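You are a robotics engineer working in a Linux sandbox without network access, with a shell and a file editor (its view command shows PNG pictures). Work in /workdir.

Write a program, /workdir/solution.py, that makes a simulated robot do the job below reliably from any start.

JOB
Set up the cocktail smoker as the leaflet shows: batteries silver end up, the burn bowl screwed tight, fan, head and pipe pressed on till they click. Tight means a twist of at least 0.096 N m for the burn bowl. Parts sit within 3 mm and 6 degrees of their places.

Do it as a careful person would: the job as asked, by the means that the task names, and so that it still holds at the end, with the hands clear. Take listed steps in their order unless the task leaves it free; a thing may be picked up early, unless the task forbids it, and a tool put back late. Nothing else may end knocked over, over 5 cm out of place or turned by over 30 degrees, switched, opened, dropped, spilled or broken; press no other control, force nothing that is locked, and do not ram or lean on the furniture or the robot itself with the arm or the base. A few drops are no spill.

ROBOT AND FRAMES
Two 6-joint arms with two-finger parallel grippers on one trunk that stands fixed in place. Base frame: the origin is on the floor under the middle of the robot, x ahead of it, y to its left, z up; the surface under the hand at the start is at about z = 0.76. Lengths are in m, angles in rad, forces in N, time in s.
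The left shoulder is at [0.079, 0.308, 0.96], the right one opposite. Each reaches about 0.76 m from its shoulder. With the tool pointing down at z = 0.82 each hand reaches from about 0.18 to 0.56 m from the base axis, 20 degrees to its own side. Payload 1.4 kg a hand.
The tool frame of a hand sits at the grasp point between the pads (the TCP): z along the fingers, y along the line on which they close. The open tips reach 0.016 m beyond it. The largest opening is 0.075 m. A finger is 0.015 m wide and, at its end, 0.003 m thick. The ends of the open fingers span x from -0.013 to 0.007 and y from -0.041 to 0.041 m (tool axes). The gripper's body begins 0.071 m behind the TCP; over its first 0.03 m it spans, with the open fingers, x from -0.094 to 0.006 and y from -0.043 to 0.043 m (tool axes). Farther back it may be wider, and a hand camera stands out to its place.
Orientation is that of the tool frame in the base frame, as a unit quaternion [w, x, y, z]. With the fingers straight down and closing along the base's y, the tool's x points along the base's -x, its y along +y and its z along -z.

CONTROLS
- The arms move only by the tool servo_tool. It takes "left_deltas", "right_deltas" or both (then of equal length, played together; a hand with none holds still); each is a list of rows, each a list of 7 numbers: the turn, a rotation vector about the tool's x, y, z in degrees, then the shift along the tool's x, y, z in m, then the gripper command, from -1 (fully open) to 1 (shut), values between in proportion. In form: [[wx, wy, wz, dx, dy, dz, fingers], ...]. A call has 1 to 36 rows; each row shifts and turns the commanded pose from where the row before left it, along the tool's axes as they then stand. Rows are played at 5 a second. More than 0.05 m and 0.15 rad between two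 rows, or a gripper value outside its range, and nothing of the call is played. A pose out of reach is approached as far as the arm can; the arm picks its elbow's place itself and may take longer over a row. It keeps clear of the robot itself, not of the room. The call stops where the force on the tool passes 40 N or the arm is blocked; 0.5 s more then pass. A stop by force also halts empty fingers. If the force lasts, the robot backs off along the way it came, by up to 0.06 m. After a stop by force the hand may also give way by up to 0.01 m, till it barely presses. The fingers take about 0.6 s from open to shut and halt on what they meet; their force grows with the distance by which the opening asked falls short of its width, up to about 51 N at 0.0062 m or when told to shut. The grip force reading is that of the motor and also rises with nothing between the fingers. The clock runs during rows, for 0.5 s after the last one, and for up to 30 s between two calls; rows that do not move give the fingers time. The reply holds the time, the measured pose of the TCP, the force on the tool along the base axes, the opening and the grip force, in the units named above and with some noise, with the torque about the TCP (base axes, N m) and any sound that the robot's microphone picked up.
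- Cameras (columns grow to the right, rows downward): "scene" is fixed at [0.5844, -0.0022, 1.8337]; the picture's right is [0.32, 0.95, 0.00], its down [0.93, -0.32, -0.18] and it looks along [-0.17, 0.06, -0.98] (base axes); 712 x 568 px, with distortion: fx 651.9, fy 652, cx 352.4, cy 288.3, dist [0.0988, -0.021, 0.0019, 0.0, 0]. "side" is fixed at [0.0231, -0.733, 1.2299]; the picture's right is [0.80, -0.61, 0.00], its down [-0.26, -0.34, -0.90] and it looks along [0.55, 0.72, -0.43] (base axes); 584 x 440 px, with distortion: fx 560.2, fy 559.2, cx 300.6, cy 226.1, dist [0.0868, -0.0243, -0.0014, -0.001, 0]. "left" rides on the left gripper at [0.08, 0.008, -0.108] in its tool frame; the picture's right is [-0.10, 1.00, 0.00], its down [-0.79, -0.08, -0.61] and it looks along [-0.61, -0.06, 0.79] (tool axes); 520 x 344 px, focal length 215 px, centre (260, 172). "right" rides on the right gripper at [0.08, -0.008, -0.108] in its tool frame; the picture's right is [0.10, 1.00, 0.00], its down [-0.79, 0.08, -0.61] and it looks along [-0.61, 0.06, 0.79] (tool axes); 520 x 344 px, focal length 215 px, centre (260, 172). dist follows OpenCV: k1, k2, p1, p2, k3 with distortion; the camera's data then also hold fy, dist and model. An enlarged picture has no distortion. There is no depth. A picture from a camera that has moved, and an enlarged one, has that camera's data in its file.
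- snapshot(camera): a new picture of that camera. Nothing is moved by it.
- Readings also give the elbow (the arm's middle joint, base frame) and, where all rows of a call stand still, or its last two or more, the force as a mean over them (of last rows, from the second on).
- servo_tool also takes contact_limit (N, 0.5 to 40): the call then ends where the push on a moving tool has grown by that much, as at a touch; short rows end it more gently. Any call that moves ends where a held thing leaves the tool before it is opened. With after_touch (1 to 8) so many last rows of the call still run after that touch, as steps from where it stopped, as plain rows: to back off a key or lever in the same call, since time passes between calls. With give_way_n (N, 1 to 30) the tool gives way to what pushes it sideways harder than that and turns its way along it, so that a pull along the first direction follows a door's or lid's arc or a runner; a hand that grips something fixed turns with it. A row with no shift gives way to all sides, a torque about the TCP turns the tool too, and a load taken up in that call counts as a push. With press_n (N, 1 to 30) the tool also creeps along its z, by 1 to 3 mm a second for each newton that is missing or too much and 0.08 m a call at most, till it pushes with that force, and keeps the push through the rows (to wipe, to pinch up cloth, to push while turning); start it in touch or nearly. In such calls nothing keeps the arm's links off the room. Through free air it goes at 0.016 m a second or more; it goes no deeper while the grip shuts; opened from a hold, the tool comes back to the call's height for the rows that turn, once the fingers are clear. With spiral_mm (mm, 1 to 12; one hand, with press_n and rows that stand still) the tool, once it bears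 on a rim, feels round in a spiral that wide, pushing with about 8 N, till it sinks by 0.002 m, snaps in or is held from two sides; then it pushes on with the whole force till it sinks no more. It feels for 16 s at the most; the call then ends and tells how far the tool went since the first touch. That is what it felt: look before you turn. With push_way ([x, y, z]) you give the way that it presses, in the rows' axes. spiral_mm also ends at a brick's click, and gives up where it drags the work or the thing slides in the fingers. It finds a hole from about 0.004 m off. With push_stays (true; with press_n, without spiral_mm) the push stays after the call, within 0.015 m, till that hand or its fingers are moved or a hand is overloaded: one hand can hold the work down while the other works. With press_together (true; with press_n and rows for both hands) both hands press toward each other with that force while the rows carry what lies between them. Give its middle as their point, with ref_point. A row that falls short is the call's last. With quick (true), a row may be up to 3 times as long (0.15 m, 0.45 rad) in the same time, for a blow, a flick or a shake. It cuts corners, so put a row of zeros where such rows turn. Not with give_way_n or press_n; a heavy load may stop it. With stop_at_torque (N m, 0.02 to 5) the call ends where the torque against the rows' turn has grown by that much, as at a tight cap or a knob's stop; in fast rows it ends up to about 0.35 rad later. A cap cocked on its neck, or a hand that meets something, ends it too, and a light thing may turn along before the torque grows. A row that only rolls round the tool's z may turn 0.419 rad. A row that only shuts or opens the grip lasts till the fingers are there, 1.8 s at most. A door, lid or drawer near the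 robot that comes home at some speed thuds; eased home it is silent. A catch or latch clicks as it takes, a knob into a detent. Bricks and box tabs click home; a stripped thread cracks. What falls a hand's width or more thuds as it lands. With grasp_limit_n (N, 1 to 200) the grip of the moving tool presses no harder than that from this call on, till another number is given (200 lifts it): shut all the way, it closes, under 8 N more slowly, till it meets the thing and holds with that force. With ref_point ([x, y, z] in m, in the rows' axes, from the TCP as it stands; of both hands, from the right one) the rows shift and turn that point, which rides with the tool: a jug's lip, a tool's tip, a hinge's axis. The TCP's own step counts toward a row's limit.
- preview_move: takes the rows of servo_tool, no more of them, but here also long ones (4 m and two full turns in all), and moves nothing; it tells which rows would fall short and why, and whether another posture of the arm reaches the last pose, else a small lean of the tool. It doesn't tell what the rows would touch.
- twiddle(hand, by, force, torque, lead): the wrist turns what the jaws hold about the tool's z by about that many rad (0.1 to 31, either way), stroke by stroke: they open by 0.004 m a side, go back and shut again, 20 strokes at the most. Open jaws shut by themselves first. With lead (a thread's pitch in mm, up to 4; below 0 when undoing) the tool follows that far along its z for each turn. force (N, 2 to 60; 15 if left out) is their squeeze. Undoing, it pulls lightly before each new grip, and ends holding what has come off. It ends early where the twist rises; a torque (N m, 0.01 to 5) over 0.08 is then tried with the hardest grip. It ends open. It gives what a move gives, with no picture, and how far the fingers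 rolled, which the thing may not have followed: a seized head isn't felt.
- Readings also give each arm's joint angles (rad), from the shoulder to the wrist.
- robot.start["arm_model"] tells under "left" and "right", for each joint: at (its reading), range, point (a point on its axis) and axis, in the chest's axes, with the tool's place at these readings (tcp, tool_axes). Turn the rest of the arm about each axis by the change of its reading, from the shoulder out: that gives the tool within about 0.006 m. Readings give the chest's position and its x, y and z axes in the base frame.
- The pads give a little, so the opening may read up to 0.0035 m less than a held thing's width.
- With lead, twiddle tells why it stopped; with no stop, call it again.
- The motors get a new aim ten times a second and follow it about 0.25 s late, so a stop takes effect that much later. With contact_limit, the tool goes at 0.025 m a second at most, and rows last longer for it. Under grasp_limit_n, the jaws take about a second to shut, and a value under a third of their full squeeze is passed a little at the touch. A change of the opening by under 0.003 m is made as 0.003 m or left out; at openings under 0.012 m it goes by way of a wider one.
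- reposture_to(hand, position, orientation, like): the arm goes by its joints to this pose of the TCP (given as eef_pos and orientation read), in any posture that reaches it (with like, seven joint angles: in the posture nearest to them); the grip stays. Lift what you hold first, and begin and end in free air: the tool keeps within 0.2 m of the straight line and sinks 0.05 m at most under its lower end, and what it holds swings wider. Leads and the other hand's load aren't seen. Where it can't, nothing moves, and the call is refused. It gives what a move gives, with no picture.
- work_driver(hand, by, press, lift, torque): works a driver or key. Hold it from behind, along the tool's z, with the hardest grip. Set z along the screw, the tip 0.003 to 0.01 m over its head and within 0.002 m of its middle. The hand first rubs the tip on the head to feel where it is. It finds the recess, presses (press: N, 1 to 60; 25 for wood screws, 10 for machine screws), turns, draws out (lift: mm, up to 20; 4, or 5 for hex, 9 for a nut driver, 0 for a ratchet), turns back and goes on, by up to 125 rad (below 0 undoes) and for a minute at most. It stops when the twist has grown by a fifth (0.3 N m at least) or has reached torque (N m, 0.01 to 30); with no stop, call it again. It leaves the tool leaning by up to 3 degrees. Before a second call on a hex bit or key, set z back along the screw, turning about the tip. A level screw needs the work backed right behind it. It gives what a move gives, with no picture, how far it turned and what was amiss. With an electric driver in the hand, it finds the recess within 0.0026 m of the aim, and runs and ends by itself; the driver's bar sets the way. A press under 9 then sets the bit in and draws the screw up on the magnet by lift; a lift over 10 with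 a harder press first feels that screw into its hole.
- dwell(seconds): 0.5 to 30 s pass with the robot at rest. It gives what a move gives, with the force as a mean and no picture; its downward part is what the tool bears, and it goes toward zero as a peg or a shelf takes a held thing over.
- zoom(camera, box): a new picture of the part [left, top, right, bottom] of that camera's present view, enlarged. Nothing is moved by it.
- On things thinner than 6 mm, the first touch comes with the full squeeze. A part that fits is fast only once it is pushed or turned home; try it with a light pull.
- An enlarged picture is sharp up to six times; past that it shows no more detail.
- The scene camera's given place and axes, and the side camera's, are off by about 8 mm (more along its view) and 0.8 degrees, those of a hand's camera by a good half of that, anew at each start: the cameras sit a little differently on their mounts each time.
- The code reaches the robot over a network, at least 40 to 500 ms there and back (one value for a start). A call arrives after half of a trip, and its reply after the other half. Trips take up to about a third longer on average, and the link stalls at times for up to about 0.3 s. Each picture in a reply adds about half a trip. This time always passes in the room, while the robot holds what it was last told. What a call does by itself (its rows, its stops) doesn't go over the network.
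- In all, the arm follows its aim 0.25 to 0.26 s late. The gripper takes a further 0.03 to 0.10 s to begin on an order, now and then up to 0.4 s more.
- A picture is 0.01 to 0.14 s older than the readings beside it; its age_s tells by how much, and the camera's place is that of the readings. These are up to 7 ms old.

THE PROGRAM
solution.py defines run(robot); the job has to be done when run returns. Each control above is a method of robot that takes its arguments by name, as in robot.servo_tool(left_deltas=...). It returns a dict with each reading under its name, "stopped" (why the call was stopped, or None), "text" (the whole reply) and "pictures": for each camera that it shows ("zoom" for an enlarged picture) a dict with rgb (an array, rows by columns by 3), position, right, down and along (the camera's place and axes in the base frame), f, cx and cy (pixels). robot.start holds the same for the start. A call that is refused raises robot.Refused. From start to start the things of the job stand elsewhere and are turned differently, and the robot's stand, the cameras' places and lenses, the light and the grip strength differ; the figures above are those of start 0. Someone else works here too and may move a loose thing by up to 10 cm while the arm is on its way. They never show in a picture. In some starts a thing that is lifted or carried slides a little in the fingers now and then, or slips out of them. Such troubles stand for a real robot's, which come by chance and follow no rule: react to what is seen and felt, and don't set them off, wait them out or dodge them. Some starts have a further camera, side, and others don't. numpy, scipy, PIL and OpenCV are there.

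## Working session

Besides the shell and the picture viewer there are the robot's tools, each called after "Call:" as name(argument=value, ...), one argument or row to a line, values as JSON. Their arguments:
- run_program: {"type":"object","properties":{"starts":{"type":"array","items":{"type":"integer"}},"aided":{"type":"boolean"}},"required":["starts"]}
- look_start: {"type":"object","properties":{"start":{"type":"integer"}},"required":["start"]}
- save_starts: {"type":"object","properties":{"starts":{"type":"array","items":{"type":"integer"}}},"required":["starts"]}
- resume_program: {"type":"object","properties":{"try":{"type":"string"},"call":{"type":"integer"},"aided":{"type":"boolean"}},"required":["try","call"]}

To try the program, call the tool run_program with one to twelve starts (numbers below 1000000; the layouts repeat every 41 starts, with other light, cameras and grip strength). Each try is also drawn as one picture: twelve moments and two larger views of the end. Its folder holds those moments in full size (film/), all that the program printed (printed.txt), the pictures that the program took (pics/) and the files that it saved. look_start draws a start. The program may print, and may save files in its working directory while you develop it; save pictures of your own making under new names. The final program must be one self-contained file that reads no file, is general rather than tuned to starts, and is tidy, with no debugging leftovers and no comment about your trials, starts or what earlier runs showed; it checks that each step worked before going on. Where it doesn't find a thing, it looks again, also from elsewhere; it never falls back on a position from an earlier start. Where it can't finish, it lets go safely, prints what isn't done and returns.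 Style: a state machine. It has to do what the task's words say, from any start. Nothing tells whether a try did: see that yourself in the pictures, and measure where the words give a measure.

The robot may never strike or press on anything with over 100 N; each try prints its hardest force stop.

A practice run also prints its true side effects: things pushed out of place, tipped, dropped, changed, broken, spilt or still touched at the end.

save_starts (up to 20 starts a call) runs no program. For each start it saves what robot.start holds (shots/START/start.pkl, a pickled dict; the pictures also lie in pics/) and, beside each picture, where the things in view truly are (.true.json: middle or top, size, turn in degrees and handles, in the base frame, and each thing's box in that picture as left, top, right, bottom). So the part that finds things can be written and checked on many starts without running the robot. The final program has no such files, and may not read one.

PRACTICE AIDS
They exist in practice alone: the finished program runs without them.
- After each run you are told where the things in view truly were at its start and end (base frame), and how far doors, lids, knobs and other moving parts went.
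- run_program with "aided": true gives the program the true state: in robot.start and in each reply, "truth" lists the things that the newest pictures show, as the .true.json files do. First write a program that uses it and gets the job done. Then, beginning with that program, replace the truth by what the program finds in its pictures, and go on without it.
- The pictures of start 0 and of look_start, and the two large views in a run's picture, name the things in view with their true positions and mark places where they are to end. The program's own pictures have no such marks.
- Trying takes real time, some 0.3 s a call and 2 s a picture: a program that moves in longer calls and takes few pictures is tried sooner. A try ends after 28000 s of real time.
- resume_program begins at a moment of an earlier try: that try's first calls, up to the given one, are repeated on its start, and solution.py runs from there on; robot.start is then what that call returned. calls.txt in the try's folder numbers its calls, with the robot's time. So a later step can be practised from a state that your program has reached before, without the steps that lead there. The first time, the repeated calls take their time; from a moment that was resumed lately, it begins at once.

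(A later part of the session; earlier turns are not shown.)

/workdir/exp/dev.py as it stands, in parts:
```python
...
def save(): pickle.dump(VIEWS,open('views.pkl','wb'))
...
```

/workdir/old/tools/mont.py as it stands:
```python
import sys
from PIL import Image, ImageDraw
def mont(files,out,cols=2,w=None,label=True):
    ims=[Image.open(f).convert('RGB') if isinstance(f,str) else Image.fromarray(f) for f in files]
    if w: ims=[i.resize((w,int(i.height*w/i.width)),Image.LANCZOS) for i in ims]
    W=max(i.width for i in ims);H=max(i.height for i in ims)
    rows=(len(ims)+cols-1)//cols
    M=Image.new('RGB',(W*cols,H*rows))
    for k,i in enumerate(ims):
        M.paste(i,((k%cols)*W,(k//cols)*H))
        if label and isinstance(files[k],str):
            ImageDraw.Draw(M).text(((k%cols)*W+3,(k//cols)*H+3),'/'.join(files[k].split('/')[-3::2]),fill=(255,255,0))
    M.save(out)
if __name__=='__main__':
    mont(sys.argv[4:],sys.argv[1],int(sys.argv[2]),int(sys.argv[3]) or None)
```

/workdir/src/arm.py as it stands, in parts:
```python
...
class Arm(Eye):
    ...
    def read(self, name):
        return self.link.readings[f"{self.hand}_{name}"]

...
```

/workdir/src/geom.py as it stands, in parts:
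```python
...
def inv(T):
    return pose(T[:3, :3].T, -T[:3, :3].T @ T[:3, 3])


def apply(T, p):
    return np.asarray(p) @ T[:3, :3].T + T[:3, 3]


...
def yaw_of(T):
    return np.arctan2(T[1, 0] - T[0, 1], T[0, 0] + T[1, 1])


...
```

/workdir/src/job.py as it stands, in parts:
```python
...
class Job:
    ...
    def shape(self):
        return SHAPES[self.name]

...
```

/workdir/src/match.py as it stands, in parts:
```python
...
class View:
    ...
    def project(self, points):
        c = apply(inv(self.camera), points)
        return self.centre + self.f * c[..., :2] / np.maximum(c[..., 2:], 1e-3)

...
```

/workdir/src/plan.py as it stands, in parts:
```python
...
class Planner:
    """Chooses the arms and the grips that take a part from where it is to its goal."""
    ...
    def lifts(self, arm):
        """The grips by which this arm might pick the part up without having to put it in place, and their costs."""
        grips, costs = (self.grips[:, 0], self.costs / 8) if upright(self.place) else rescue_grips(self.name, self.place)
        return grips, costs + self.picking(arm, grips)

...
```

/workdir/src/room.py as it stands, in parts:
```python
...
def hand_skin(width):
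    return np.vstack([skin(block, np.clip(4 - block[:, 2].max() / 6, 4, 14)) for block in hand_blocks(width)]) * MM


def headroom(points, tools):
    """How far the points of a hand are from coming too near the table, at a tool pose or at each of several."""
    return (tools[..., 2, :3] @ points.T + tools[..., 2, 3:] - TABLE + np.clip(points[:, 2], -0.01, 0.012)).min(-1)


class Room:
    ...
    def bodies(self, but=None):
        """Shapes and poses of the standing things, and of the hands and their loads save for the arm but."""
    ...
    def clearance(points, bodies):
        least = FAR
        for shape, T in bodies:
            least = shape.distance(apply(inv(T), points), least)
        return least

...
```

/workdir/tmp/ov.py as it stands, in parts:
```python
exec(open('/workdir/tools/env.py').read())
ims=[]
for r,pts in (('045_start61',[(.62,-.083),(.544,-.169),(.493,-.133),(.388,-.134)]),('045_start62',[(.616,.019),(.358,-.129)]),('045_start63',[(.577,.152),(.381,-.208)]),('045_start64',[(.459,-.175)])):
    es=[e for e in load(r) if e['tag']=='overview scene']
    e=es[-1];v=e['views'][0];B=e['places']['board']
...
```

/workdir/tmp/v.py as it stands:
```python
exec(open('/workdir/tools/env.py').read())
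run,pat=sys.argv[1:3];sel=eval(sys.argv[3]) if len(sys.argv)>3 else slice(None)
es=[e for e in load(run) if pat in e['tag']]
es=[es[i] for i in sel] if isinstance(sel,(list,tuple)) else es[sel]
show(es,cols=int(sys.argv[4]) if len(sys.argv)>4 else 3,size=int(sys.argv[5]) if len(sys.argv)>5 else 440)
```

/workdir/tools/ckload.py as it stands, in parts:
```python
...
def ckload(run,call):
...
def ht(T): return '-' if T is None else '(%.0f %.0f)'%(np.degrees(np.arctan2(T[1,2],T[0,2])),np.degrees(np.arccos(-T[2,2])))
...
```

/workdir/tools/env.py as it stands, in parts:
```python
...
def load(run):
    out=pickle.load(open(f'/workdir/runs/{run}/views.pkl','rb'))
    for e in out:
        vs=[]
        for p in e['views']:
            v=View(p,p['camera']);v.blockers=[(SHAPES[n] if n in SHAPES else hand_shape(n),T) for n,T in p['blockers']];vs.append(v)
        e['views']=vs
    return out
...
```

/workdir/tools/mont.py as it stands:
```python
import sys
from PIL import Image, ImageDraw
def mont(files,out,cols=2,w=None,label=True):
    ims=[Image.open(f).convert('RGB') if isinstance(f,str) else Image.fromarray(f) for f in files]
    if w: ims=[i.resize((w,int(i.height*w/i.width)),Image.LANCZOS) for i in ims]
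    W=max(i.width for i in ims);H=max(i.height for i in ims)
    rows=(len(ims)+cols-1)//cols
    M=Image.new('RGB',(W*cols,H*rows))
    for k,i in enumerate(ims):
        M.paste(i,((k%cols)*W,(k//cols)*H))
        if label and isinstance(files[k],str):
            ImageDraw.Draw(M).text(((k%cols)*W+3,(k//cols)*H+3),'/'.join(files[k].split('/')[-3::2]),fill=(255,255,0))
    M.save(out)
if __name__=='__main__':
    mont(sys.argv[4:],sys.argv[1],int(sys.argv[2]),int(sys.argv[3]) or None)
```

View /workdir/tmp/a.png

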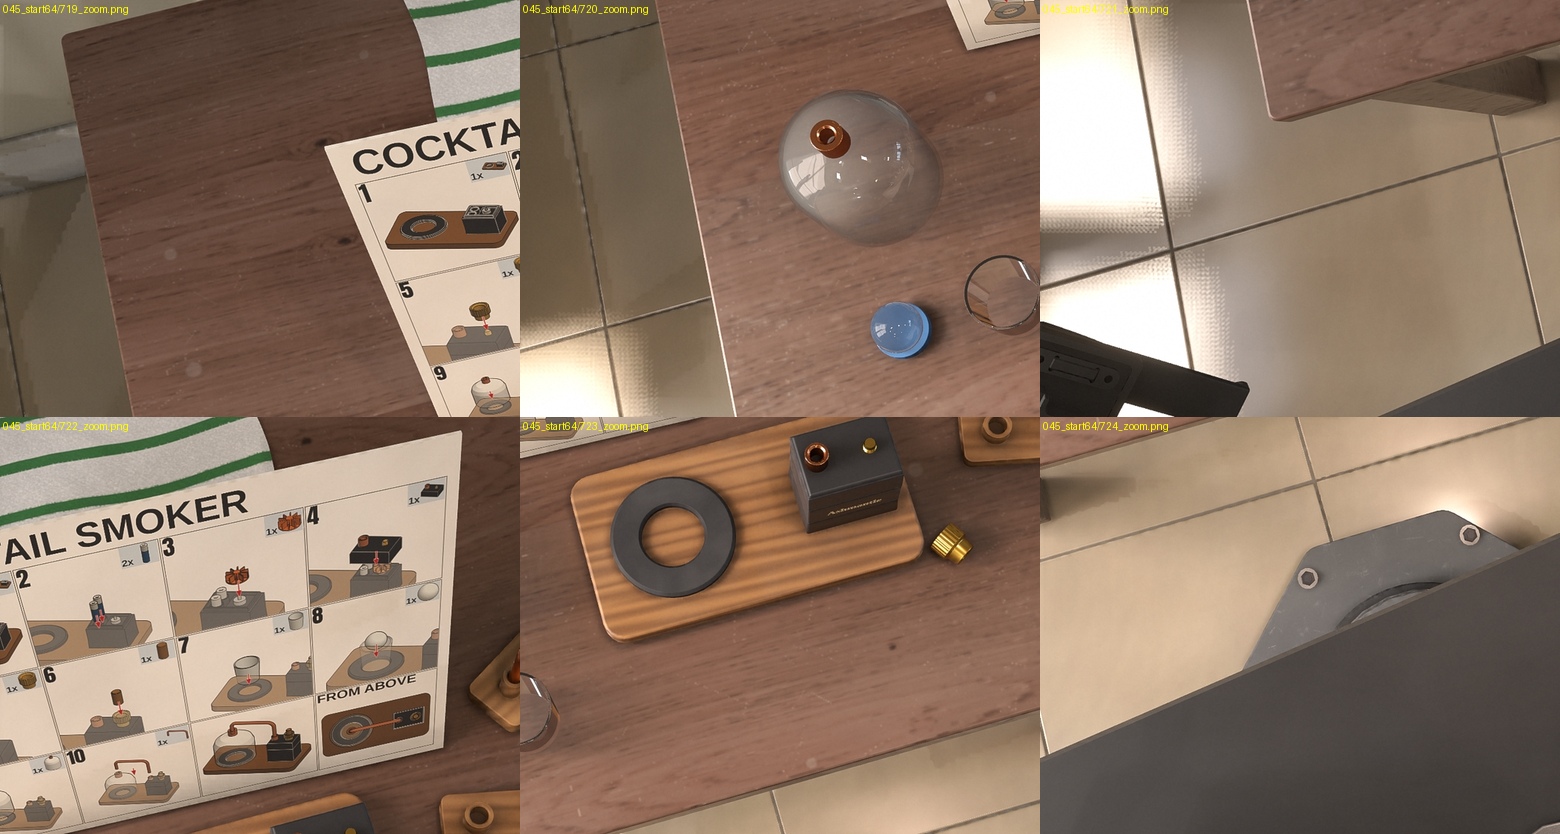

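```bash
cd /workdir && cat > tmp/b1.py <<'E'
exec(open('/workdir/tools/ckload.py').read())
for call in (704,720,736,752):
    j=ckload('045_start64',call)
    P=j.places['bowl'];B=j.places['board']
    print(call,'bowl',apply(P,j.shape.middle)*1e3,'in board',apply(inv(B)@P,j.shape.middle)*1e3,'axis',(inv(B)@P)[:3,2],'board',B[:3,3]*1e3,np.degrees(yaw_of(B)))
    pl=Planner(j.room,'bowl',j.goal,j.failed)
    for arm in j.arms.values():
        g,c=pl.lifts(arm)
        for k in c.argsort()[:5]:
            T=P@g[k]
            if c[k]<np.inf:
              print('  ',arm.hand,ht(T),'%.1f'%c[k],{n:round(1e3*j.room.clearance(apply(T,hand_skin(45)),[b]),1) for n,b in j.room.bodies(arm).items() if j.room.clearance(apply(T,hand_skin(45)),[b])<.03},'head %.1f'%(1e3*headroom(hand_skin(45),T)))
E
python tmp/b1.py; python tmp/v.py 045_start64 'bowl approach' '[4,6,7,9,10,12]' 3 520
```

```text
704 bowl [ 464.66 -150.87  773.45] in board [142.9  -74.29  13.45] axis [-0.56  0.83  0.  ] board [553.13 -16.29 760.  ] -95.84918971152223
   right (28 15) 2.5 {'board': np.float64(4.1), 'second battery': np.float64(17.8), 'fan': np.float64(11.8), 'head': np.float64(3.7), 'bowl': np.float64(8.9)} head 16.4
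   right (28 20) 2.6 {'board': np.float64(4.4), 'second battery': np.float64(26.1), 'fan': np.float64(16.7), 'head': np.float64(8.8), 'bowl': np.float64(8.9)} head 16.4
   right (28 30) 2.6 {'board': np.float64(5.2), 'fan': np.float64(28.9), 'head': np.float64(22.1), 'bowl': np.float64(8.9)} head 16.4
   right (28 25) 2.8 {'board': np.float64(4.7), 'fan': np.float64(23.0), 'head': np.float64(16.5), 'bowl': np.float64(8.9)} head 16.4
   right (28 35) 2.8 {'board': np.float64(6.0), 'head': np.float64(27.3), 'bowl': np.float64(8.9)} head 15.7
720 bowl [ 471.03 -165.5   768.53] in board [156.8  -66.46   8.53] axis [-0.53  0.85  0.  ] board [553.13 -16.29 760.  ] -95.84918971152223
   right (26 35) 3.5 {'board': np.float64(2.6), 'head': np.float64(26.0), 'bowl': np.float64(8.9)} head 10.8
   right (26 40) 3.6 {'board': np.float64(3.2), 'bowl': np.float64(9.0)} head 9.4
   right (26 45) 4.2 {'board': np.float64(3.9), 'bowl': np.float64(8.9)} head 2.6
   right (26 25) 6.3 {'board': np.float64(1.5), 'fan': np.float64(19.8), 'head': np.float64(13.6), 'bowl': np.float64(8.9)} head 11.5
   right (26 30) 6.4 {'board': np.float64(2.0), 'fan': np.float64(25.3), 'head': np.float64(19.2), 'bowl': np.float64(8.9)} head 11.5
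736 bowl [ 472.77 -164.76  771.12] in board [155.89 -64.81  11.12] axis [-0.53  0.85  0.  ] board [553.13 -16.29 760.  ] -95.84918971152223
   right (26 35) 6.9 {'board': np.float64(1.5), 'head': np.float64(26.4), 'bowl': np.float64(8.9)} head 13.4
   right (26 40) 7.0 {'board': np.float64(1.8), 'bowl': np.float64(9.0)} head 12.0
   right (26 45) 7.2 {'board': np.float64(2.2), 'bowl': np.float64(8.9)} head 5.2
   right (26 25) 9.6 {'board': np.float64(1.1), 'fan': np.float64(19.3), 'head': np.float64(13.2), 'bowl': np.float64(8.9)} head 14.1
   right (26 30) 9.7 {'board': np.float64(1.2), 'fan': np.float64(26.6), 'head': np.float64(19.8), 'bowl': np.float64(8.9)} head 14.1
752 bowl [ 472.46 -163.01  770.85] in board [154.18 -65.3   10.85] axis [-0.52  0.85  0.  ] board [553.13 -16.29 760.  ] -95.84918971152223
   right (26 40) 10.4 {'board': np.float64(0.7), 'bowl': np.float64(9.0)} head 11.8
   right (26 45) 10.5 {'board': np.float64(1.2), 'bowl': np.float64(8.9)} head 4.9
   right (26 35) 24.3 {'board': np.float64(0.4), 'head': np.float64(26.3), 'bowl': np.float64(8.9)} head 13.1
   right (26 15) 26.3 {'board': np.float64(-1.9), 'second battery': np.float64(15.2), 'fan': np.float64(7.9), 'head': np.float64(-2.8), 'bowl': np.float64(8.9)} head 13.8
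   right (26 25) 27.4 {'board': np.float64(-0.0), 'fan': np.float64(19.4), 'head': np.float64(13.3), 'bowl': np.float64(8.9)} head 13.8
```

View /workdir/tmp/a.png

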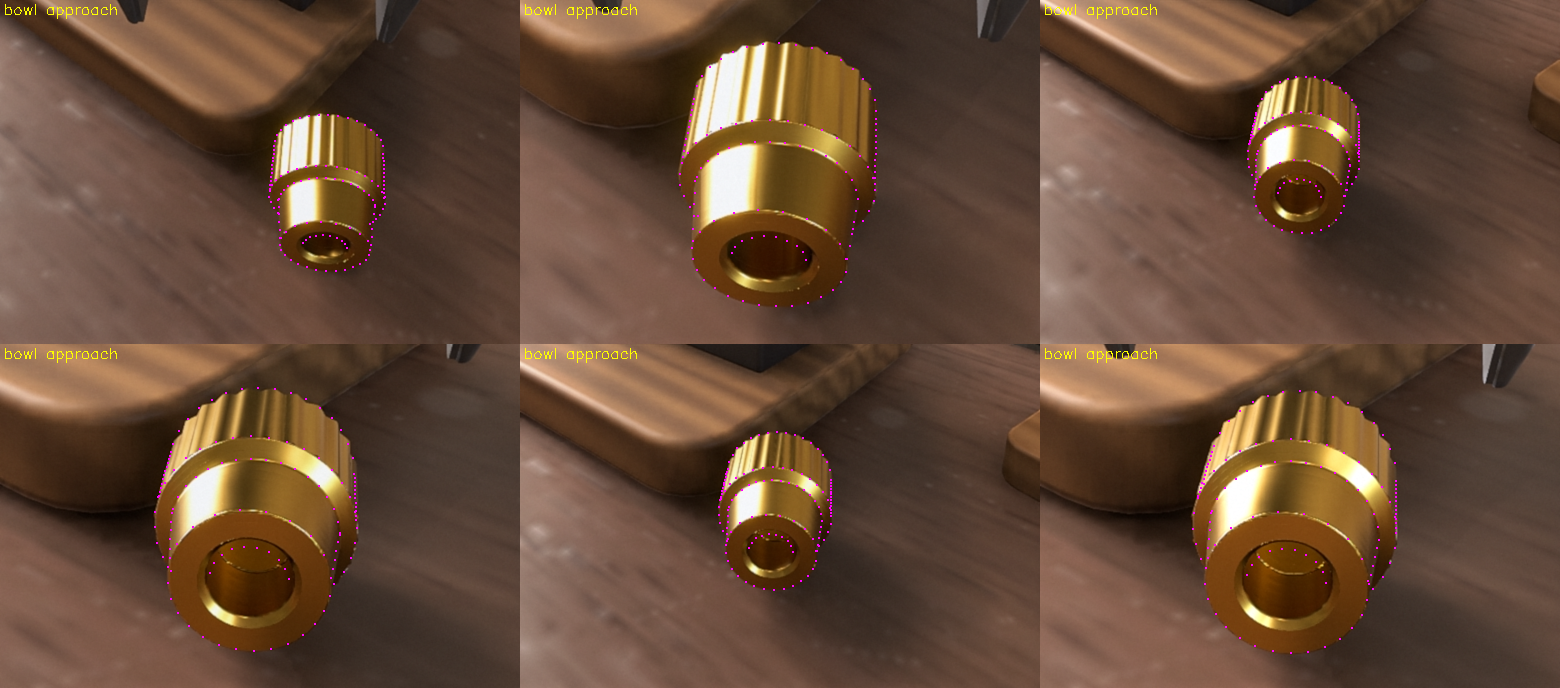

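```bash
cd /workdir && cat > tmp/slips.py <<'E'
import glob,re,os
for d in sorted(glob.glob('runs/0*')):
    f=d+'/log.txt'
    if not os.path.exists(f): continue
    L=open(f).read().splitlines()
    st=[(i,l) for i,l in enumerate(L) if l.startswith('== ')]
    out=[]
    for (i,a),(k,b) in zip(st,st[1:]):
        if b.startswith('== lost') and not a.startswith(('== approach','== check')) and not any('DROP' in l for l in L[i:k]):
            out.append(a.split()[1]+':'+re.search(r"\['(.*)'\]",a)[1])
    n=sum(1 for _,l in st if l.startswith('== grasp'))
    if n>=5: print(d[5:],n,out)
E
python tmp/slips.py; grep -l "left the fingers" runs/044*/printed.txt; cat runs/044*/printed.txt | sort | uniq -c
```

```text
022_start3 11 []
023_start4 12 []
026_start6 10 ['hand_over:pipe']
026_start7 10 []
026_start8 10 []
027_start6 8 []
028_start6 5 ['hand_over:pipe']
029_start9 19 []
031_start10 10 []
031_start11 10 []
031_start5 10 []
033_start12 10 []
033_start14 10 []
033_start15 10 []
034_start13 13 []
034_start16 10 []
034_start17 12 []
034_start18 11 []
034_start19 10 []
035_start13 11 []
035_start17 5 []
035_start18 5 ['carry:bowl']
035_start19 10 []
037_start13 10 []
037_start17 10 []
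037_start41 10 []
037_start42 10 []
037_start43 5 []
038_start18 12 ['carry:glass']
038_start43 10 []
038_start44 11 []
038_start47 10 []
038_start50 10 []
039_start45 10 []
039_start46 7 []
039_start48 10 []
039_start49 10 []
039_start51 11 []
039_start52 10 []
039_start53 10 []
039_start54 10 []
039_start55 10 []
039_start56 10 []
039_start57 10 []
039_start59 10 []
042_start46 12 ['grasp:head', 'grasp:bowl', 'carry:glass', 'carry:dome']
042_start51 10 []
042_start58 10 []
042_start60 10 []
042_start82 10 []
042_start83 10 []
042_start84 10 []
042_start85 10 []
042_start86 10 []
042_start87 10 []
042_start88 10 []
042_start89 10 []
043_start100 10 []
043_start101 10 []
043_start90 11 []
043_start91 11 ['carry:dome']
043_start92 11 ['carry:dome']
043_start93 10 []
043_start94 10 []
043_start95 10 []
043_start96 10 []
043_start97 10 []
043_start98 11 ['carry:dome']
043_start99 10 []
045_start61 13 ['grasp:second battery']
045_start62 9 []
045_start63 11 []
045_start64 29 ['carry:bowl', 'carry:glass']
     10 The smoker is set up.
```

```bash
cd /workdir && sed -n 390,480p runs/045_start64/log.txt | cut -c1-160 | grep -v "^    " | head -90; for s in 61 62 63; do echo; echo $s; grep -E "DROP|== give_up|== lost" runs/045_start$s/log.txt | cut -c1-90; done
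```

```text
== approach ['glass'] t 1581.5 real 2982 call 864
  plan ('left', '3.1', '(-0 30)', '(-26 30)') None
  locate glass 0.93 141 moved [0.1 -0.3 -0.0 deg | 1.5 1.3 -4.2 mm] 1
  locate glass 0.92 141 moved [0.0 -0.2 -0.0 deg | 0.3 1.1 0.6 mm] 1
== grasp ['glass'] t 1589.3 real 2995 call 868
  settle True [-1.1   0.48 -0.78]
  grip (0, 20) 56.3 17.3
== carry ['glass'] t 1611.2 real 3020 call 876
== lost ['glass'] t 1619.3 real 3036 call 878
== find ['glass'] t 1621.3 real 3038 call 879
  spot (1, 1, 2, 0.42) 0.60 140 [500.9  151.1  759.96] -0
  spot (360, 12, 2, 0.6) 0.56 94 [ 261.63 -458.25  759.93] -4
  spot (1, 1, 2, 0.42) 0.86 141 [501.52 156.06 753.6 ] 0
  spot (360, 12, 2, 0.6) 0.56 92 [500.2  157.84 760.59] -34
== approach ['glass'] t 1638.9 real 3076 call 900
  plan ('left', '3.1', '(-20 30)', '(-26 30)') None
  locate glass 0.89 140 moved [0.3 -0.5 0.0 deg | 2.4 -4.1 -3.5 mm] 1
  locate glass 0.89 140 moved [0.4 -0.4 0.0 deg | 0.2 0.1 0.5 mm] 1
== grasp ['glass'] t 1654.7 real 3091 call 904
  settle True [-0.07  0.6  -0.62]
  grip (0, 20) 55.3 17.6
== carry ['glass'] t 1676.7 real 3114 call 912
== align ['glass'] t 1685.5 real 3130 call 914
  set board [554.93 -16.61 761.8 ] -95.4
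  locate glass 0.69 221 moved [0.3 0.4 0.0 deg | -1.7 0.5 0.7 mm] goal [-0.1 0.7 89.7 deg | -0.8 -4.4 29.0 mm] 2
  settle False [ 1.97 -1.44  5.02]
  locate glass 0.68 226 moved [0.1 0.2 -0.1 deg | -1.3 -2.5 -0.9 mm] goal [-0.1 0.5 89.3 deg | 0.4 -2.6 23.4 mm] 2
  settle True [-1.17  0.28 -1.52]
  locate glass 0.67 224 moved [0.0 -0.2 -0.0 deg | 0.5 0.1 1.2 mm] goal [0.1 0.1 89.4 deg | -0.2 -0.7 13.2 mm] 2
== insert ['glass'] t 1724.5 real 3207 call 944
== release ['glass'] t 1729.7 real 3215 call 945
  grip (65, 200) 65.3 0.1
== check ['glass'] t 1733.6 real 3222 call 947
  grip (75.0,) 75.1 0.1
  locate glass 0.75 283 moved [-0.3 -0.2 -0.5 deg | -0.4 -0.6 -0.2 mm] goal [-0.3 -0.2 -0.5 deg | -0.4 -0.6 -0.2 mm] 2
== approach ['ice'] t 1735.2 real 3233 call 956
  plan ('left', '3.5', '(0 30)', '(-25 30)') None
  locate ice 0.93 39 moved [0.0 0.0 0.0 deg | 0.5 3.9 -2.6 mm] 1
  locate ice 0.91 42 moved [0.0 0.0 0.0 deg | 0.4 -0.8 -0.5 mm] 1
== grasp ['ice'] t 1747.1 real 3246 call 960
  settle True [-0.99 -0.78 -1.02]
  grip (0, 15) 38.9 10.7
== carry ['ice'] t 1760.0 real 3265 call 965
== align ['ice'] t 1766.1 real 3277 call 966
  set board [554.67 -16.42 761.66] -95.4
  locate ice 0.80 75 moved [-0.2 0.0 0.4 deg | -3.2 -0.8 -2.1 mm] goal [-0.2 -0.1 70.9 deg | -0.6 -3.6 26.7 mm] 2
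  settle True [-0.02 -0.17 -0.13]
  locate ice 0.82 77 moved [0.2 0.0 -0.0 deg | 0.2 -2.3 -0.4 mm] goal [-0.2 -0.3 70.8 deg | 2.4 -0.6 6.5 mm] 2
  settle True [ 0.02  0.24 -0.33]
  locate ice 0.81 76 moved [-0.0 0.0 -0.0 deg | 0.1 0.1 0.6 mm] goal [0.2 -0.1 70.5 deg | -0.3 0.1 7.3 mm] 2
== insert ['ice'] t 1792.7 real 3331 call 991
== release ['ice'] t 1797.4 real 3335 call 992
  grip (43, 200) 42.8 0.1
  grip (30, 15) 31.0 0.1
== check ['ice'] t 1803.3 real 3342 call 995
  grip (75.0,) 74.5 0.0
  locate ice 0.71 96 moved [1.1 -0.4 0.1 deg | -0.2 1.2 -0.2 mm] goal [1.1 -0.4 0.1 deg | -0.2 1.2 -39.2 mm] 2
== approach ['dome'] t 1804.9 real 3351 call 1004
  plan ('left', '3.7', '(0 40)', '(-25 40)') None
  locate dome 0.85 96 moved [0.6 0.4 0.0 deg | 2.4 5.5 -1.4 mm] 1
  locate dome 0.79 106 moved [0.7 1.0 0.0 deg | -2.6 0.8 -0.2 mm] 1
== grasp ['dome'] t 1815.7 real 3362 call 1008
  settle True [-1.29  0.17 -0.27]
  grip (0, 45) 23.6 41.6
== carry ['dome'] t 1827.5 real 3376 call 1013
  DROP dome 0.33 [584.32 193.25 842.44]
   !! left None ['heard: thud']
  grip (30,) 29.5 0.1
  grip (0,) 0.0 45.8
== lost ['dome'] t 1835.1 real 3390 call 1016
== find ['dome'] t 1836.9 real 3392 call 1017
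  spot (1, 1, 3, 0.53) 0.76 132 [508.68 204.11 760.11] -0
  spot (1, 1, 3, 0.53) 0.68 141 [507.68 208.67 756.15] -0
== approach ['dome'] t 1853.3 real 3423 call 1038
  plan ('left', '3.8', '(-0 40)', '(-25 40)') None
  locate dome 0.85 95 moved [0.8 1.0 -0.0 deg | 1.1 3.3 -3.1 mm] 1
  locate dome 0.83 105 moved [-0.2 0.7 0.0 deg | -0.7 1.1 0.8 mm] 1
== grasp ['dome'] t 1864.6 real 3436 call 1042
  settle True [ 0.64  1.   -0.23]
  grip (0, 45) 23.4 42.2
== carry ['dome'] t 1879.5 real 3455 call 1048
== align ['dome'] t 1890.4 real 3475 call 1050
  set board [557.41 -17.11 760.27] -95.4
  locate dome 0.65 188 moved [0.7 1.0 -0.9 deg | 4.0 -1.1 2.6 mm] goal [-0.4 2.1 69.1 deg | 3.8 -3.2 81.5 mm] 2
  settle True [ 0.28 -0.3   0.42]
  locate dome 0.65 204 moved [0.3 -1.2 -0.5 deg | 0.1 -0.6 -0.1 mm] goal [1.0 -0.9 68.7 deg | 0.9 0.1 13.8 mm] 2
  settle True [-0.2  -1.19  0.69]
  locate dome 0.64 206 moved [-0.1 0.1 -0.0 deg | 0.0 -0.4 0.2 mm] goal [-0.2 -0.2 68.9 deg | 1.6 -0.2 14.4 mm] 2
  settle True [1.47 0.19 1.67]

61
  DROP first battery 0.60 [ 554.7  -102.88  879.26]
== lost ['first battery'] t 161.2 real 298 call 97
== lost ['first battery'] t 194.7 real 358 call 122
== lost ['first battery'] t 366.9 real 626 call 202
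== lost ['first battery'] t 372.8 real 647 call 212
== give_up ['first battery'] t 372.8 real 647 call 212
  DROP second battery 0.65 [ 544.94 -116.63  879.56]
== lost ['second battery'] t 412.0 real 701 call 225
== lost ['second battery'] t 423.2 real 728 call 237
== lost ['second battery'] t 440.0 real 763 call 256
== lost ['second battery'] t 495.7 real 852 call 286
== give_up ['second battery'] t 497.7 real 855 call 287
  DROP fan 0.68 [ 489.53 -119.81  906.56]
== lost ['fan'] t 532.7 real 911 call 300
== lost ['fan'] t 571.9 real 974 call 325
== lost ['fan'] t 605.6 real 1031 call 348
== lost ['fan'] t 686.2 real 1187 call 408
== give_up ['fan'] t 686.2 real 1187 call 408
  DROP head 0.85 [517.51 -83.38 897.56]
== lost ['head'] t 732.4 real 1262 call 423
== give_up ['head'] t 842.4 real 1464 call 515
  DROP glass 0.21 [535.72 199.52 809.32]
== lost ['glass'] t 886.5 real 1519 call 529
== lost ['dome'] t 1098.6 real 1878 call 655
  DROP dome 0.75 [529.3  115.31 898.25]
== lost ['dome'] t 1151.5 real 1961 call 689
== give_up ['dome'] t 1287.0 real 2203 call 872

62
  DROP first battery 0.76 [568.81 -23.62 878.76]
== lost ['first battery'] t 169.7 real 302 call 97
== lost ['first battery'] t 181.8 real 329 call 109
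== lost ['first battery'] t 181.8 real 348 call 118
== lost ['second battery'] t 334.1 real 607 call 212
== lost ['second battery'] t 460.2 real 830 call 276
== lost ['second battery'] t 469.8 real 857 call 287
== lost ['second battery'] t 898.7 real 1645 call 440
== give_up ['second battery'] t 898.7 real 1645 call 440
  DROP fan 0.66 [497.18 -60.24 875.22]
== lost ['fan'] t 931.9 real 1693 call 453
  DROP head 0.75 [526.42 -49.98 905.65]
== lost ['head'] t 1239.7 real 2287 call 592
== give_up ['head'] t 1355.9 real 2499 call 684
  DROP glass 0.29 [400.78 187.79 804.47]
== lost ['glass'] t 1401.0 real 2560 call 697
  DROP dome 0.52 [499.67 266.04 899.37]
== lost ['dome'] t 1588.8 real 2885 call 805
== give_up ['dome'] t 1664.4 real 3011 call 897

63
  DROP first battery 0.61 [ 542.76 -180.54  881.35]
== lost ['first battery'] t 171.7 real 301 call 98
  DROP second battery 0.29 [ 523.55 -271.66  839.46]
== lost ['second battery'] t 352.6 real 604 call 193
  DROP fan 0.81 [ 523.71 -182.54  879.6 ]
== lost ['fan'] t 563.6 real 975 call 320
  DROP head 0.64 [ 466.06 -196.24  889.55]
== lost ['head'] t 817.5 real 1432 call 451
== give_up ['head'] t 925.0 real 1627 call 543
  DROP glass 0.65 [561.82  65.59 818.19]
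== lost ['glass'] t 1009.4 real 1730 call 573
== lost ['glass'] t 1083.5 real 1853 call 638
== lost ['glass'] t 1154.2 real 1980 call 709
== lost ['glass'] t 1217.9 real 2085 call 770
== give_up ['glass'] t 1217.9 real 2085 call 770
== lost ['dome'] t 1229.1 real 2095 call 772
  DROP dome 0.14 [672.36 305.95 836.63]
== lost ['dome'] t 1284.6 real 2198 call 799
```

```bash
cd /workdir && sed -n '/DROP first battery/,/DROP head/p' runs/045_start61/log.txt | cut -c1-130 | grep -v "^    " | grep -v "grip (" | head -130
```

```text
  DROP first battery 0.60 [ 554.7  -102.88  879.26]
== lost ['first battery'] t 161.2 real 298 call 97
== find ['first battery'] t 163.2 real 301 call 98
  spot (1, 1, 1.2, 0.55) 0.76 75 [ 576.52 -113.82  778.93] 0
  spot (360, 12, 1.2, 0.6) 0.61 49 [ 575.62 -113.07  778.5 ] -24
  spot (1, 1, 1.2, 0.55) 0.57 59 [ 557.36 -114.94  779.01] 0
  spot (360, 12, 1.2, 0.6) 0.66 86 [ 662.52 -462.04  758.49] -3
== approach ['first battery'] t 181.2 real 346 call 119
  plan ('right', '6.1', '(-20 30)', '(36 30)') None
  locate first battery 0.44 19 moved [-3.6 0.7 0.0 deg | -29.9 -2.5 3.2 mm] 1
  locate first battery 0.44 90 moved [0.3 1.8 -0.0 deg | 28.4 0.5 -5.6 mm] 1
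== lost ['first battery'] t 194.7 real 358 call 122
== find ['first battery'] t 194.7 real 358 call 122
  spot (1, 1, 1.2, 0.55) 0.76 75 [ 576.54 -113.82  778.93] 0
  spot (360, 12, 1.2, 0.6) 0.59 48 [ 575.46 -113.23  778.51] -24
  spot (1, 1, 1.2, 0.55) 0.56 62 [ 554.96 -116.28  779.35] 0
  spot (360, 12, 1.2, 0.6) 0.67 86 [ 660.57 -462.22  758.6 ] -3
== approach ['first battery'] t 209.6 real 398 call 142
  plan ('right', '7.5', '(0 25)', '(26 25)') None
  locate first battery 0.71 33 moved [-1.5 -1.1 0.0 deg | -20.2 4.4 -3.7 mm] 1
== grasp ['first battery'] t 226.0 real 415 call 145
  settle False [ 0.8   0.12 20.67]
  settle False [ 0.25  1.67 20.74]
== approach ['first battery'] t 256.0 real 472 call 156
  plan ('right', '33.0', '(-40 35)', '(36 35)') None
  locate first battery 0.00 0 moved [0.0 0.0 0.0 deg | 0.0 0.0 0.0 mm] 1
  locate first battery 0.64 45 moved [-1.2 0.8 0.1 deg | 48.5 12.0 -0.3 mm] 1
== grasp ['first battery'] t 263.7 real 486 call 160
  settle False [-14.24  -6.32 -10.8 ]
  settle False [-10.76  -8.21 -14.27]
== approach ['first battery'] t 291.9 real 524 call 171
  plan ('right', '5.3', '(20 35)', '(36 35)') None
  locate first battery 0.64 41 moved [-0.0 -0.3 -0.0 deg | -37.2 -7.9 4.4 mm] 1
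== grasp ['first battery'] t 299.2 real 534 call 174
  settle False [6.23 1.29 6.4 ]
  settle False [5.81 1.6  6.59]
== approach ['first battery'] t 327.3 real 574 call 185
  plan ('right', '27.8', '(-20 30)', '(36 30)') None
  locate first battery 0.55 14 moved [1.5 0.6 0.0 deg | -3.2 20.2 2.5 mm] 1
== grasp ['first battery'] t 334.9 real 584 call 188
  settle False [2.94 0.17 9.17]
  settle False [5.68 0.44 3.59]
== approach ['first battery'] t 363.1 real 620 call 199
  plan ('right', '34.5', '(0 50)', '(36 50)') None
  locate first battery 0.39 66 moved [-1.0 -8.4 0.0 deg | 31.5 -22.0 4.4 mm] 1
  locate first battery 0.36 82 moved [1.0 4.3 -0.0 deg | 56.7 -6.8 -4.3 mm] 1
== lost ['first battery'] t 366.9 real 626 call 202
== find ['first battery'] t 366.9 real 626 call 202
  spot (1, 1, 1.2, 0.55) 0.52 102 [ 289.17 -393.88  759.73] -0
  spot (360, 12, 1.2, 0.6) 0.85 55 [616.18 -68.61 760.12] -94
== approach ['first battery'] t 372.8 real 646 call 212
  plan None None
== lost ['first battery'] t 372.8 real 647 call 212
== give_up ['first battery'] t 372.8 real 647 call 212
== approach ['second battery'] t 372.8 real 647 call 212
  plan ('right', '4.8', '(-0 25)', '(16 25)') None
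  locate second battery 0.85 76 moved [0.4 -0.6 0.0 deg | 0.7 0.6 -1.6 mm] 1
  locate second battery 0.89 78 moved [0.1 -0.6 -0.0 deg | -0.3 -1.0 0.7 mm] 1
== grasp ['second battery'] t 388.4 real 664 call 216
  settle True [-0.4  -0.01  0.76]
== carry ['second battery'] t 400.1 real 680 call 221
  DROP second battery 0.65 [ 544.94 -116.63  879.56]
== lost ['second battery'] t 412.0 real 701 call 225
== find ['second battery'] t 414.0 real 702 call 226
  spot (1, 1, 1.2, 0.55) 0.52 67 [396.95 195.89 760.11] 0
  spot (360, 12, 1.2, 0.6) 0.85 55 [616.18 -68.6  760.13] -94
== approach ['second battery'] t 423.2 real 726 call 237
  plan None None
== lost ['second battery'] t 423.2 real 728 call 237
== find ['second battery'] t 423.2 real 728 call 237
  spot (1, 1, 1.2, 0.55) 0.52 102 [ 289.31 -394.73  760.34] 0
  spot (360, 12, 1.2, 0.6) 0.85 55 [616.17 -68.6  760.14] -94
  spot (1, 1, 1.2, 0.55) 0.58 52 [ 561.42 -112.07  777.78] -0
  spot (360, 12, 1.2, 0.6) 0.67 81 [ 546.03 -164.09  760.08] -73
== approach ['second battery'] t 440.0 real 761 call 256
  plan None None
== lost ['second battery'] t 440.0 real 763 call 256
== find ['second battery'] t 440.0 real 763 call 256
  spot (1, 1, 1.2, 0.55) 0.52 102 [ 288.09 -389.07  759.82] 0
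  spot (360, 12, 1.2, 0.6) 0.82 82 [ 545.57 -161.74  758.8 ] -88
  spot (1, 1, 1.2, 0.55) 0.60 56 [ 556.99 -113.99  777.75] 0
  spot (360, 12, 1.2, 0.6) 0.69 70 [ 540.77 -143.89  760.64] 105
== approach ['second battery'] t 462.6 real 804 call 276
  plan ('right', '15.0', '(92 25)', '(-34 50)') ('relay', array([ 7.41, -0.  , 51.26]), '(-53 77)')
  locate second battery 0.58 97 moved [13.7 -1.8 -0.1 deg | -1.0 -0.5 -9.4 mm] 1
  locate second battery 0.58 99 moved [13.3 -1.5 -0.1 deg | -1.8 -0.5 -9.0 mm] 1
  locate second battery 0.45 88 moved [-8.3 -0.0 -0.0 deg | -0.3 -3.0 -3.0 mm] 1
== grasp ['second battery'] t 483.5 real 831 call 281
  settle True [-0.76 -0.56 -0.23]
== lost ['second battery'] t 495.7 real 852 call 286
== give_up ['second battery'] t 497.7 real 855 call 287
== approach ['fan'] t 497.7 real 855 call 287
  plan ('right', '3.7', '(15 20)', '(16 20)') None
  locate fan 0.91 159 moved [-0.4 0.4 0.1 deg | -0.0 0.4 -1.5 mm] 1
  locate fan 0.81 152 moved [-0.5 0.4 -0.2 deg | -0.5 -1.0 -0.5 mm] 1
== grasp ['fan'] t 507.2 real 871 call 291
  settle True [0.43 0.97 0.56]
== carry ['fan'] t 519.0 real 888 call 296
  DROP fan 0.68 [ 489.53 -119.81  906.56]
   !! right None ['heard: thud']
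== lost ['fan'] t 532.7 real 911 call 300
== find ['fan'] t 534.7 real 912 call 301
  spot (36, 12, 1.5, 0.6) 0.82 82 [ 495.81 -124.59  760.23] -0
  spot (36, 12, 1.5, 0.6) 0.73 76 [ 487.53 -119.26  778.16] 7
  spot (360, 12, 1.5, 0.6) 0.59 91 [ 486.93 -118.82  778.2 ] -36
  spot (36, 12, 1.5, 0.6) 0.88 158 [ 488.79 -127.91  778.61] 36
  spot (36, 12, 1.5, 0.6) 0.60 82 [ 480.7  -133.65  777.35] -0
  spot (360, 12, 1.5, 0.6) 0.78 84 [ 482.51 -132.25  776.83] 37
== approach ['fan'] t 553.2 real 956 call 322
  plan ('right', '24.0', '(76 30)', '(56 30)') None
  locate fan 0.19 112 moved [1.7 -0.5 -2.4 deg | 0.7 -0.7 -1.0 mm] 1
  locate fan 0.24 122 moved [-1.8 -0.2 -1.8 deg | -1.8 -2.6 0.7 mm] 1
== lost ['fan'] t 571.9 real 974 call 325
== find ['fan'] t 571.9 real 974 call 325
  spot (36, 12, 1.5, 0.6) 0.84 82 [ 495.81 -124.6   760.22] -0
  spot (36, 12, 1.5, 0.6) 0.73 76 [ 487.52 -119.26  778.17] 7
  spot (360, 12, 1.5, 0.6) 0.60 95 [ 486.85 -118.85  778.27] -37
  spot (36, 12, 1.5, 0.6) 0.88 157 [ 489.   -128.29  778.58] 0
  spot (36, 12, 1.5, 0.6) 0.64 83 [ 480.62 -134.22  777.98] 0
  spot (360, 12, 1.5, 0.6) 0.78 83 [ 482.87 -132.68  776.87] 35
== approach ['fan'] t 587.7 real 1012 call 345
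  plan ('right', '27.5', '(80 30)', '(56 30)') None
  locate fan 0.23 124 moved [-0.7 1.9 0.3 deg | -0.3 -3.3 1.7 mm] 1
  locate fan 0.25 144 moved [3.8 -1.3 -4.6 deg | 0.8 -3.8 3.8 mm] 1
== lost ['fan'] t 605.6 real 1031 call 348
== find ['fan'] t 605.6 real 1031 call 348
  spot (36, 12, 1.5, 0.6) 0.33 97 [ 661.36 -289.92  774.06] 28
  spot (36, 12, 1.5, 0.6) 0.51 36 [708.75 353.17 759.83] 19
  spot (360, 12, 1.5, 0.6) 0.53 68 [ 507.36 -115.8   778.43] -95
  spot (36, 12, 1.5, 0.6) 0.54 76 [857.81 582.55 761.15] 19
```

```bash
cd /workdir && cat > tmp/o.py <<'E'
# crops of overviews round a point: run x y idx...
exec(open('/workdir/tools/env.py').read())
run=sys.argv[1];p=np.array([float(sys.argv[2]),float(sys.argv[3]),780])*1e-3;idx=eval(sys.argv[4]);r=float(sys.argv[5]) if len(sys.argv)>5 else .07
E=load(run);O=[e for e in E if e['tag'].startswith('overview')]
ims=[]
for i in idx:
    v=O[i]['views'][0];c=v.project(p);h=int(r*v.f/np.linalg.norm(p-v.eye))
    im=cv2.getRectSubPix(np.uint8(v.rgb),(2*h,2*h),(float(c[0]),float(c[1])));im=cv2.resize(im,(390,390),interpolation=cv2.INTER_CUBIC)
    if 'scene' not in O[i]['tag']: im=np.ascontiguousarray(im[::-1,::-1])
    cv2.putText(im,'%d %s'%(i,O[i]['tag']),(3,14),0,.5,(255,255,0),1);ims.append(im)
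mont(ims,'tmp/a.png',4)
k=0
for e in E:
    if e['tag'].startswith('overview'): print(k,e['tag'][9:],end='; ');k+=1
    elif 'approach' in e['tag']: print('<'+e['tag'][:-9]+'>',end='')
E
python tmp/o.py 045_start61 530 -120 '[2,3,6,8,9,12,13,14]' .09
```

```text
0 scene; 1 scene; 2 right; <first battery><first battery>3 scene; 4 right; <first battery><first battery>5 scene; 6 right; <first battery><first battery><first battery><first battery><first battery><first battery><first battery>7 scene; <second battery><second battery>8 scene; 9 scene; 10 right; 11 scene; 12 right; <second battery><second battery><second battery><fan><fan>13 scene; 14 right; <fan><fan>15 scene; 16 right; <fan><fan>17 scene; 18 right; 19 left; 20 right; 21 left; 22 right; <head><head><head>23 scene; 24 right; 25 left; 26 right; 27 left; 28 right; 29 left; 30 right; 31 left; <glass><glass>32 scene; 33 left; <glass><glass><glass><ice><ice><dome>34 scene; 35 left; <dome><dome>36 scene; 37 left; 38 right; 39 left; 40 right; 41 left; 42 right; 43 left; 44 right; 45 scene; 46 left; 47 right; 48 left; 49 right; 50 left; 51 right; 52 left; 53 right; 
```

View /workdir/tmp/a.png

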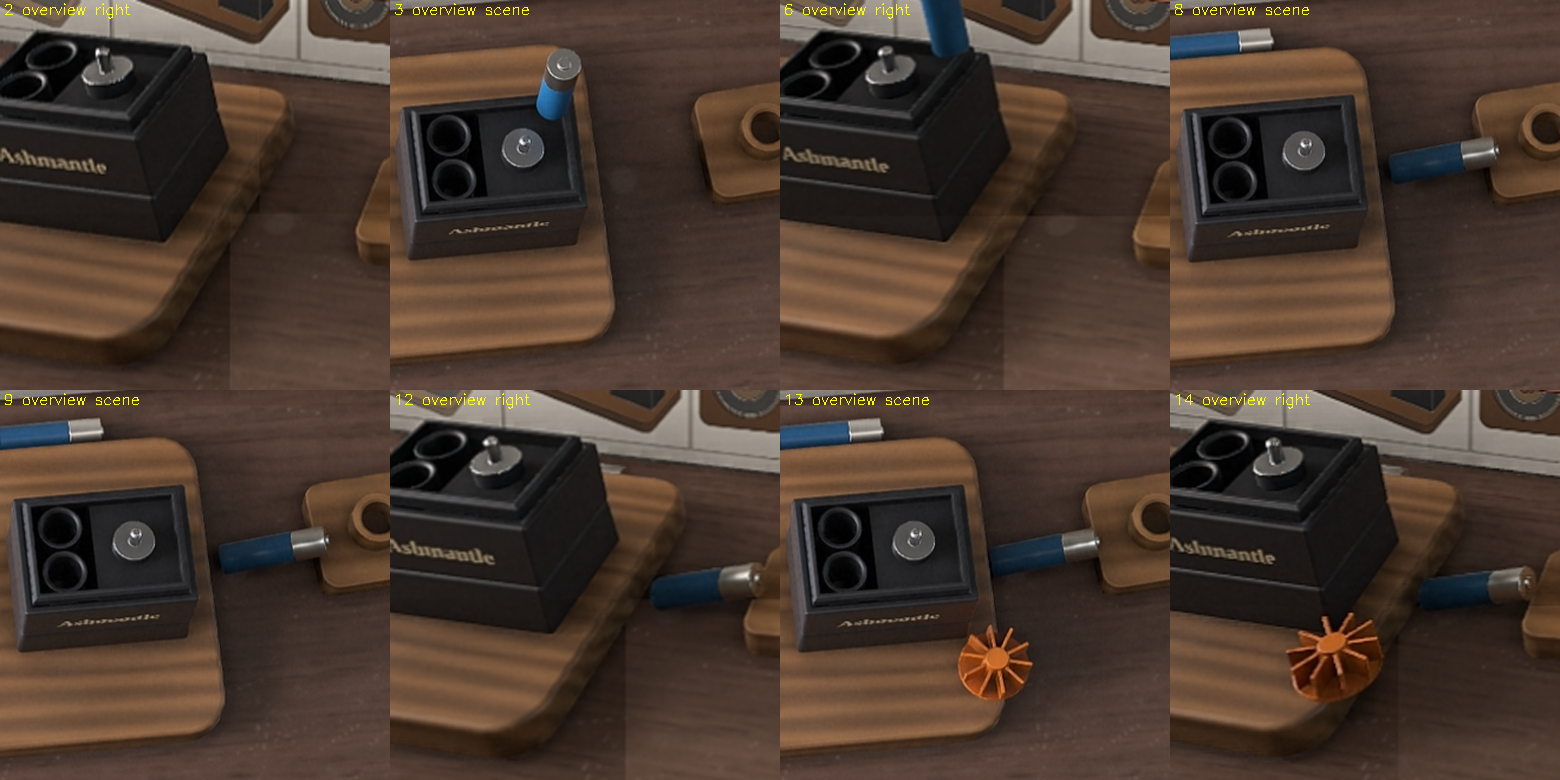

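```bash
cd /workdir && sed -n '/DROP glass/,/give_up/p' runs/045_start63/log.txt | cut -c1-130 | grep -v "^    " | grep -v "grip (" | head -50; python tmp/o.py 045_start63 530 80 '[0]' .09
```

```text
  DROP glass 0.65 [561.82  65.59 818.19]
== lost ['glass'] t 1009.4 real 1730 call 573
== find ['glass'] t 1011.2 real 1732 call 574
  spot (1, 1, 2, 0.42) 0.47 141 [566.71  81.53 778.94] 0
  spot (360, 12, 2, 0.6) 0.57 94 [ 384.73 -199.77  759.96] 43
  spot (1, 1, 2, 0.42) 0.42 60 [ 581.71 -326.23  773.61] -0
  spot (360, 12, 2, 0.6) 0.55 49 [ 587.43 -341.29  775.19] 26
  spot (1, 1, 2, 0.42) 0.36 89 [ 590.35 -407.9   773.96] 0
  spot (360, 12, 2, 0.6) 0.57 82 [ 373.33 -199.63  760.55] -50
  spot (1, 1, 2, 0.42) 0.42 141 [566.66  77.58 777.8 ] 0
  spot (360, 12, 2, 0.6) 0.60 93 [575.68  70.94 777.51] -6
  spot (1, 1, 2, 0.42) 0.38 125 [588.8  100.15 759.37] 0
  spot (360, 12, 2, 0.6) 0.53 93 [311.71 133.62 760.89] -10
  spot (1, 1, 2, 0.42) 0.33 142 [560.01  84.72 777.75] 0
  spot (360, 12, 2, 0.6) 0.50 94 [701.8  342.63 759.41] -93
== approach ['glass'] t 1071.7 real 1840 call 635
  plan ('left', '3.6', '(-20 35)', '(-25 35)') None
  locate glass 0.45 134 moved [-10.5 -0.9 -0.2 deg | -1.2 -11.0 5.1 mm] 1
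  locate glass 0.53 136 moved [-10.4 -0.1 -0.1 deg | 3.3 -13.2 2.1 mm] 1
== lost ['glass'] t 1083.5 real 1853 call 638
== find ['glass'] t 1083.5 real 1853 call 638
  spot (1, 1, 2, 0.42) 0.47 141 [566.9   81.69 778.45] 0
  spot (360, 12, 2, 0.6) 0.57 94 [ 384.72 -199.79  759.93] 43
  spot (1, 1, 2, 0.42) 0.44 64 [ 580.3  -323.47  773.68] -0
  spot (360, 12, 2, 0.6) 0.56 50 [ 587.53 -340.94  774.13] 26
  spot (1, 1, 2, 0.42) 0.36 131 [601.59 117.82 761.05] 0
  spot (360, 12, 2, 0.6) 0.55 83 [ 371.91 -199.65  761.24] -49
  spot (1, 1, 2, 0.42) 0.39 133 [568.63  77.05 776.02] -0
  spot (360, 12, 2, 0.6) 0.60 93 [574.59  71.73 777.65] -4
  spot (1, 1, 2, 0.42) 0.37 142 [605.34  45.65 777.43] -0
  spot (360, 12, 2, 0.6) 0.65 57 [784.2  238.25 758.97] 132
  spot (1, 1, 2, 0.42) 0.33 142 [838.8  325.57 759.82] -0
  spot (360, 12, 2, 0.6) 0.47 94 [573.89  71.21 777.79] -36
  spot (1, 1, 2, 0.42) 0.37 100 [ 590.81 -461.51  760.09] -0
  spot (360, 12, 2, 0.6) 0.54 65 [ 618.04 -350.45  773.96] 90
== approach ['glass'] t 1154.2 real 1979 call 709
  plan ('left', 'inf', '(-48 87)', '(0 0)') None
== lost ['glass'] t 1154.2 real 1980 call 709
== find ['glass'] t 1154.2 real 1980 call 709
  spot (1, 1, 2, 0.42) 0.47 141 [566.89  81.62 778.53] 0
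  spot (360, 12, 2, 0.6) 0.56 94 [ 384.71 -199.73  759.9 ] 43
  spot (1, 1, 2, 0.42) 0.44 61 [ 583.42 -325.43  774.23] -0
  spot (360, 12, 2, 0.6) 0.55 43 [ 589.57 -340.97  775.01] 26
  spot (1, 1, 2, 0.42) 0.37 131 [601.21 116.73 760.83] 0
  spot (360, 12, 2, 0.6) 0.57 81 [ 372.91 -199.82  760.74] -51
  spot (1, 1, 2, 0.42) 0.40 133 [567.55  77.25 776.53] 0
  spot (360, 12, 2, 0.6) 0.58 93 [574.94  71.22 777.89] -6
  spot (1, 1, 2, 0.42) 0.37 125 [587.05  99.35 760.47] 0
  spot (360, 12, 2, 0.6) 0.66 57 [786.58 239.37 759.17] 132
  spot (1, 1, 2, 0.42) 0.34 142 [836.63 331.87 760.07] 0
0 scene; 1 scene; 2 right; <first battery><first battery>3 scene; 4 right; <first battery><first battery><first battery><second battery><second battery>5 scene; 6 right; <second battery><second battery><second battery><fan><fan>7 scene; 8 right; 9 left; 10 right; <fan><fan><head><head><head>11 scene; 12 right; 13 left; 14 right; 15 left; 16 right; 17 left; 18 right; 19 left; <glass><glass><glass><glass>20 scene; 21 left; 22 right; 23 left; 24 right; 25 left; <glass><glass>26 scene; 27 left; 28 right; 29 left; 30 right; 31 left; 32 right; 33 scene; 34 left; 35 right; 36 left; 37 right; 38 left; <dome>39 scene; <dome><dome>40 scene; <dome><dome>
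```

```bash
cd /workdir && python tmp/o.py 045_start63 560 70 '[20,21,23,25]' .09 >/dev/null; cp tmp/a.png tmp/a1.png; python tmp/o.py 045_start63 466 -196 '[11,12]' .1 >/dev/null; cp tmp/a.png tmp/a2.png;  python tmp/o.py 045_start62 500 -40 '[0]' .1; python tmp/o.py 045_start61 480 -70 '[23,24]' .1 >/dev/null; cp tmp/a.png tmp/a3.png; python - <<'E'
from PIL import Image
a,b,c=[Image.open(f'/workdir/tmp/a{k}.png') for k in (1,2,3)]
m=Image.new('RGB',(1560,780));m.paste(a,(0,0));m.paste(b,(0,390));m.paste(c.crop((0,0,780,390)),(780,390));m.save('/workdir/tmp/a.png')
E
```

```text
0 scene; 1 scene; 2 right; <first battery><first battery>3 scene; 4 scene; 5 scene; 6 right; 7 left; 8 right; <first battery><first battery><second battery>9 scene; 10 right; 11 left; 12 right; 13 left; 14 right; <second battery><second battery>15 scene; 16 scene; 17 right; 18 left; 19 right; 20 left; 21 right; 22 left; 23 right; 24 left; 25 scene; 26 right; 27 left; 28 right; 29 left; 30 right; <second battery><second battery><fan><fan>31 scene; 32 right; 33 left; 34 right; 35 left; <fan><fan><head><head><head>36 scene; 37 right; 38 left; 39 right; 40 left; 41 right; 42 left; 43 right; 44 left; <glass><glass>45 scene; <glass><glass><ice><ice><dome><dome>46 scene; 47 left; 48 right; 49 left; 50 right; 51 left; 52 right; 53 left; 54 right; 
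```

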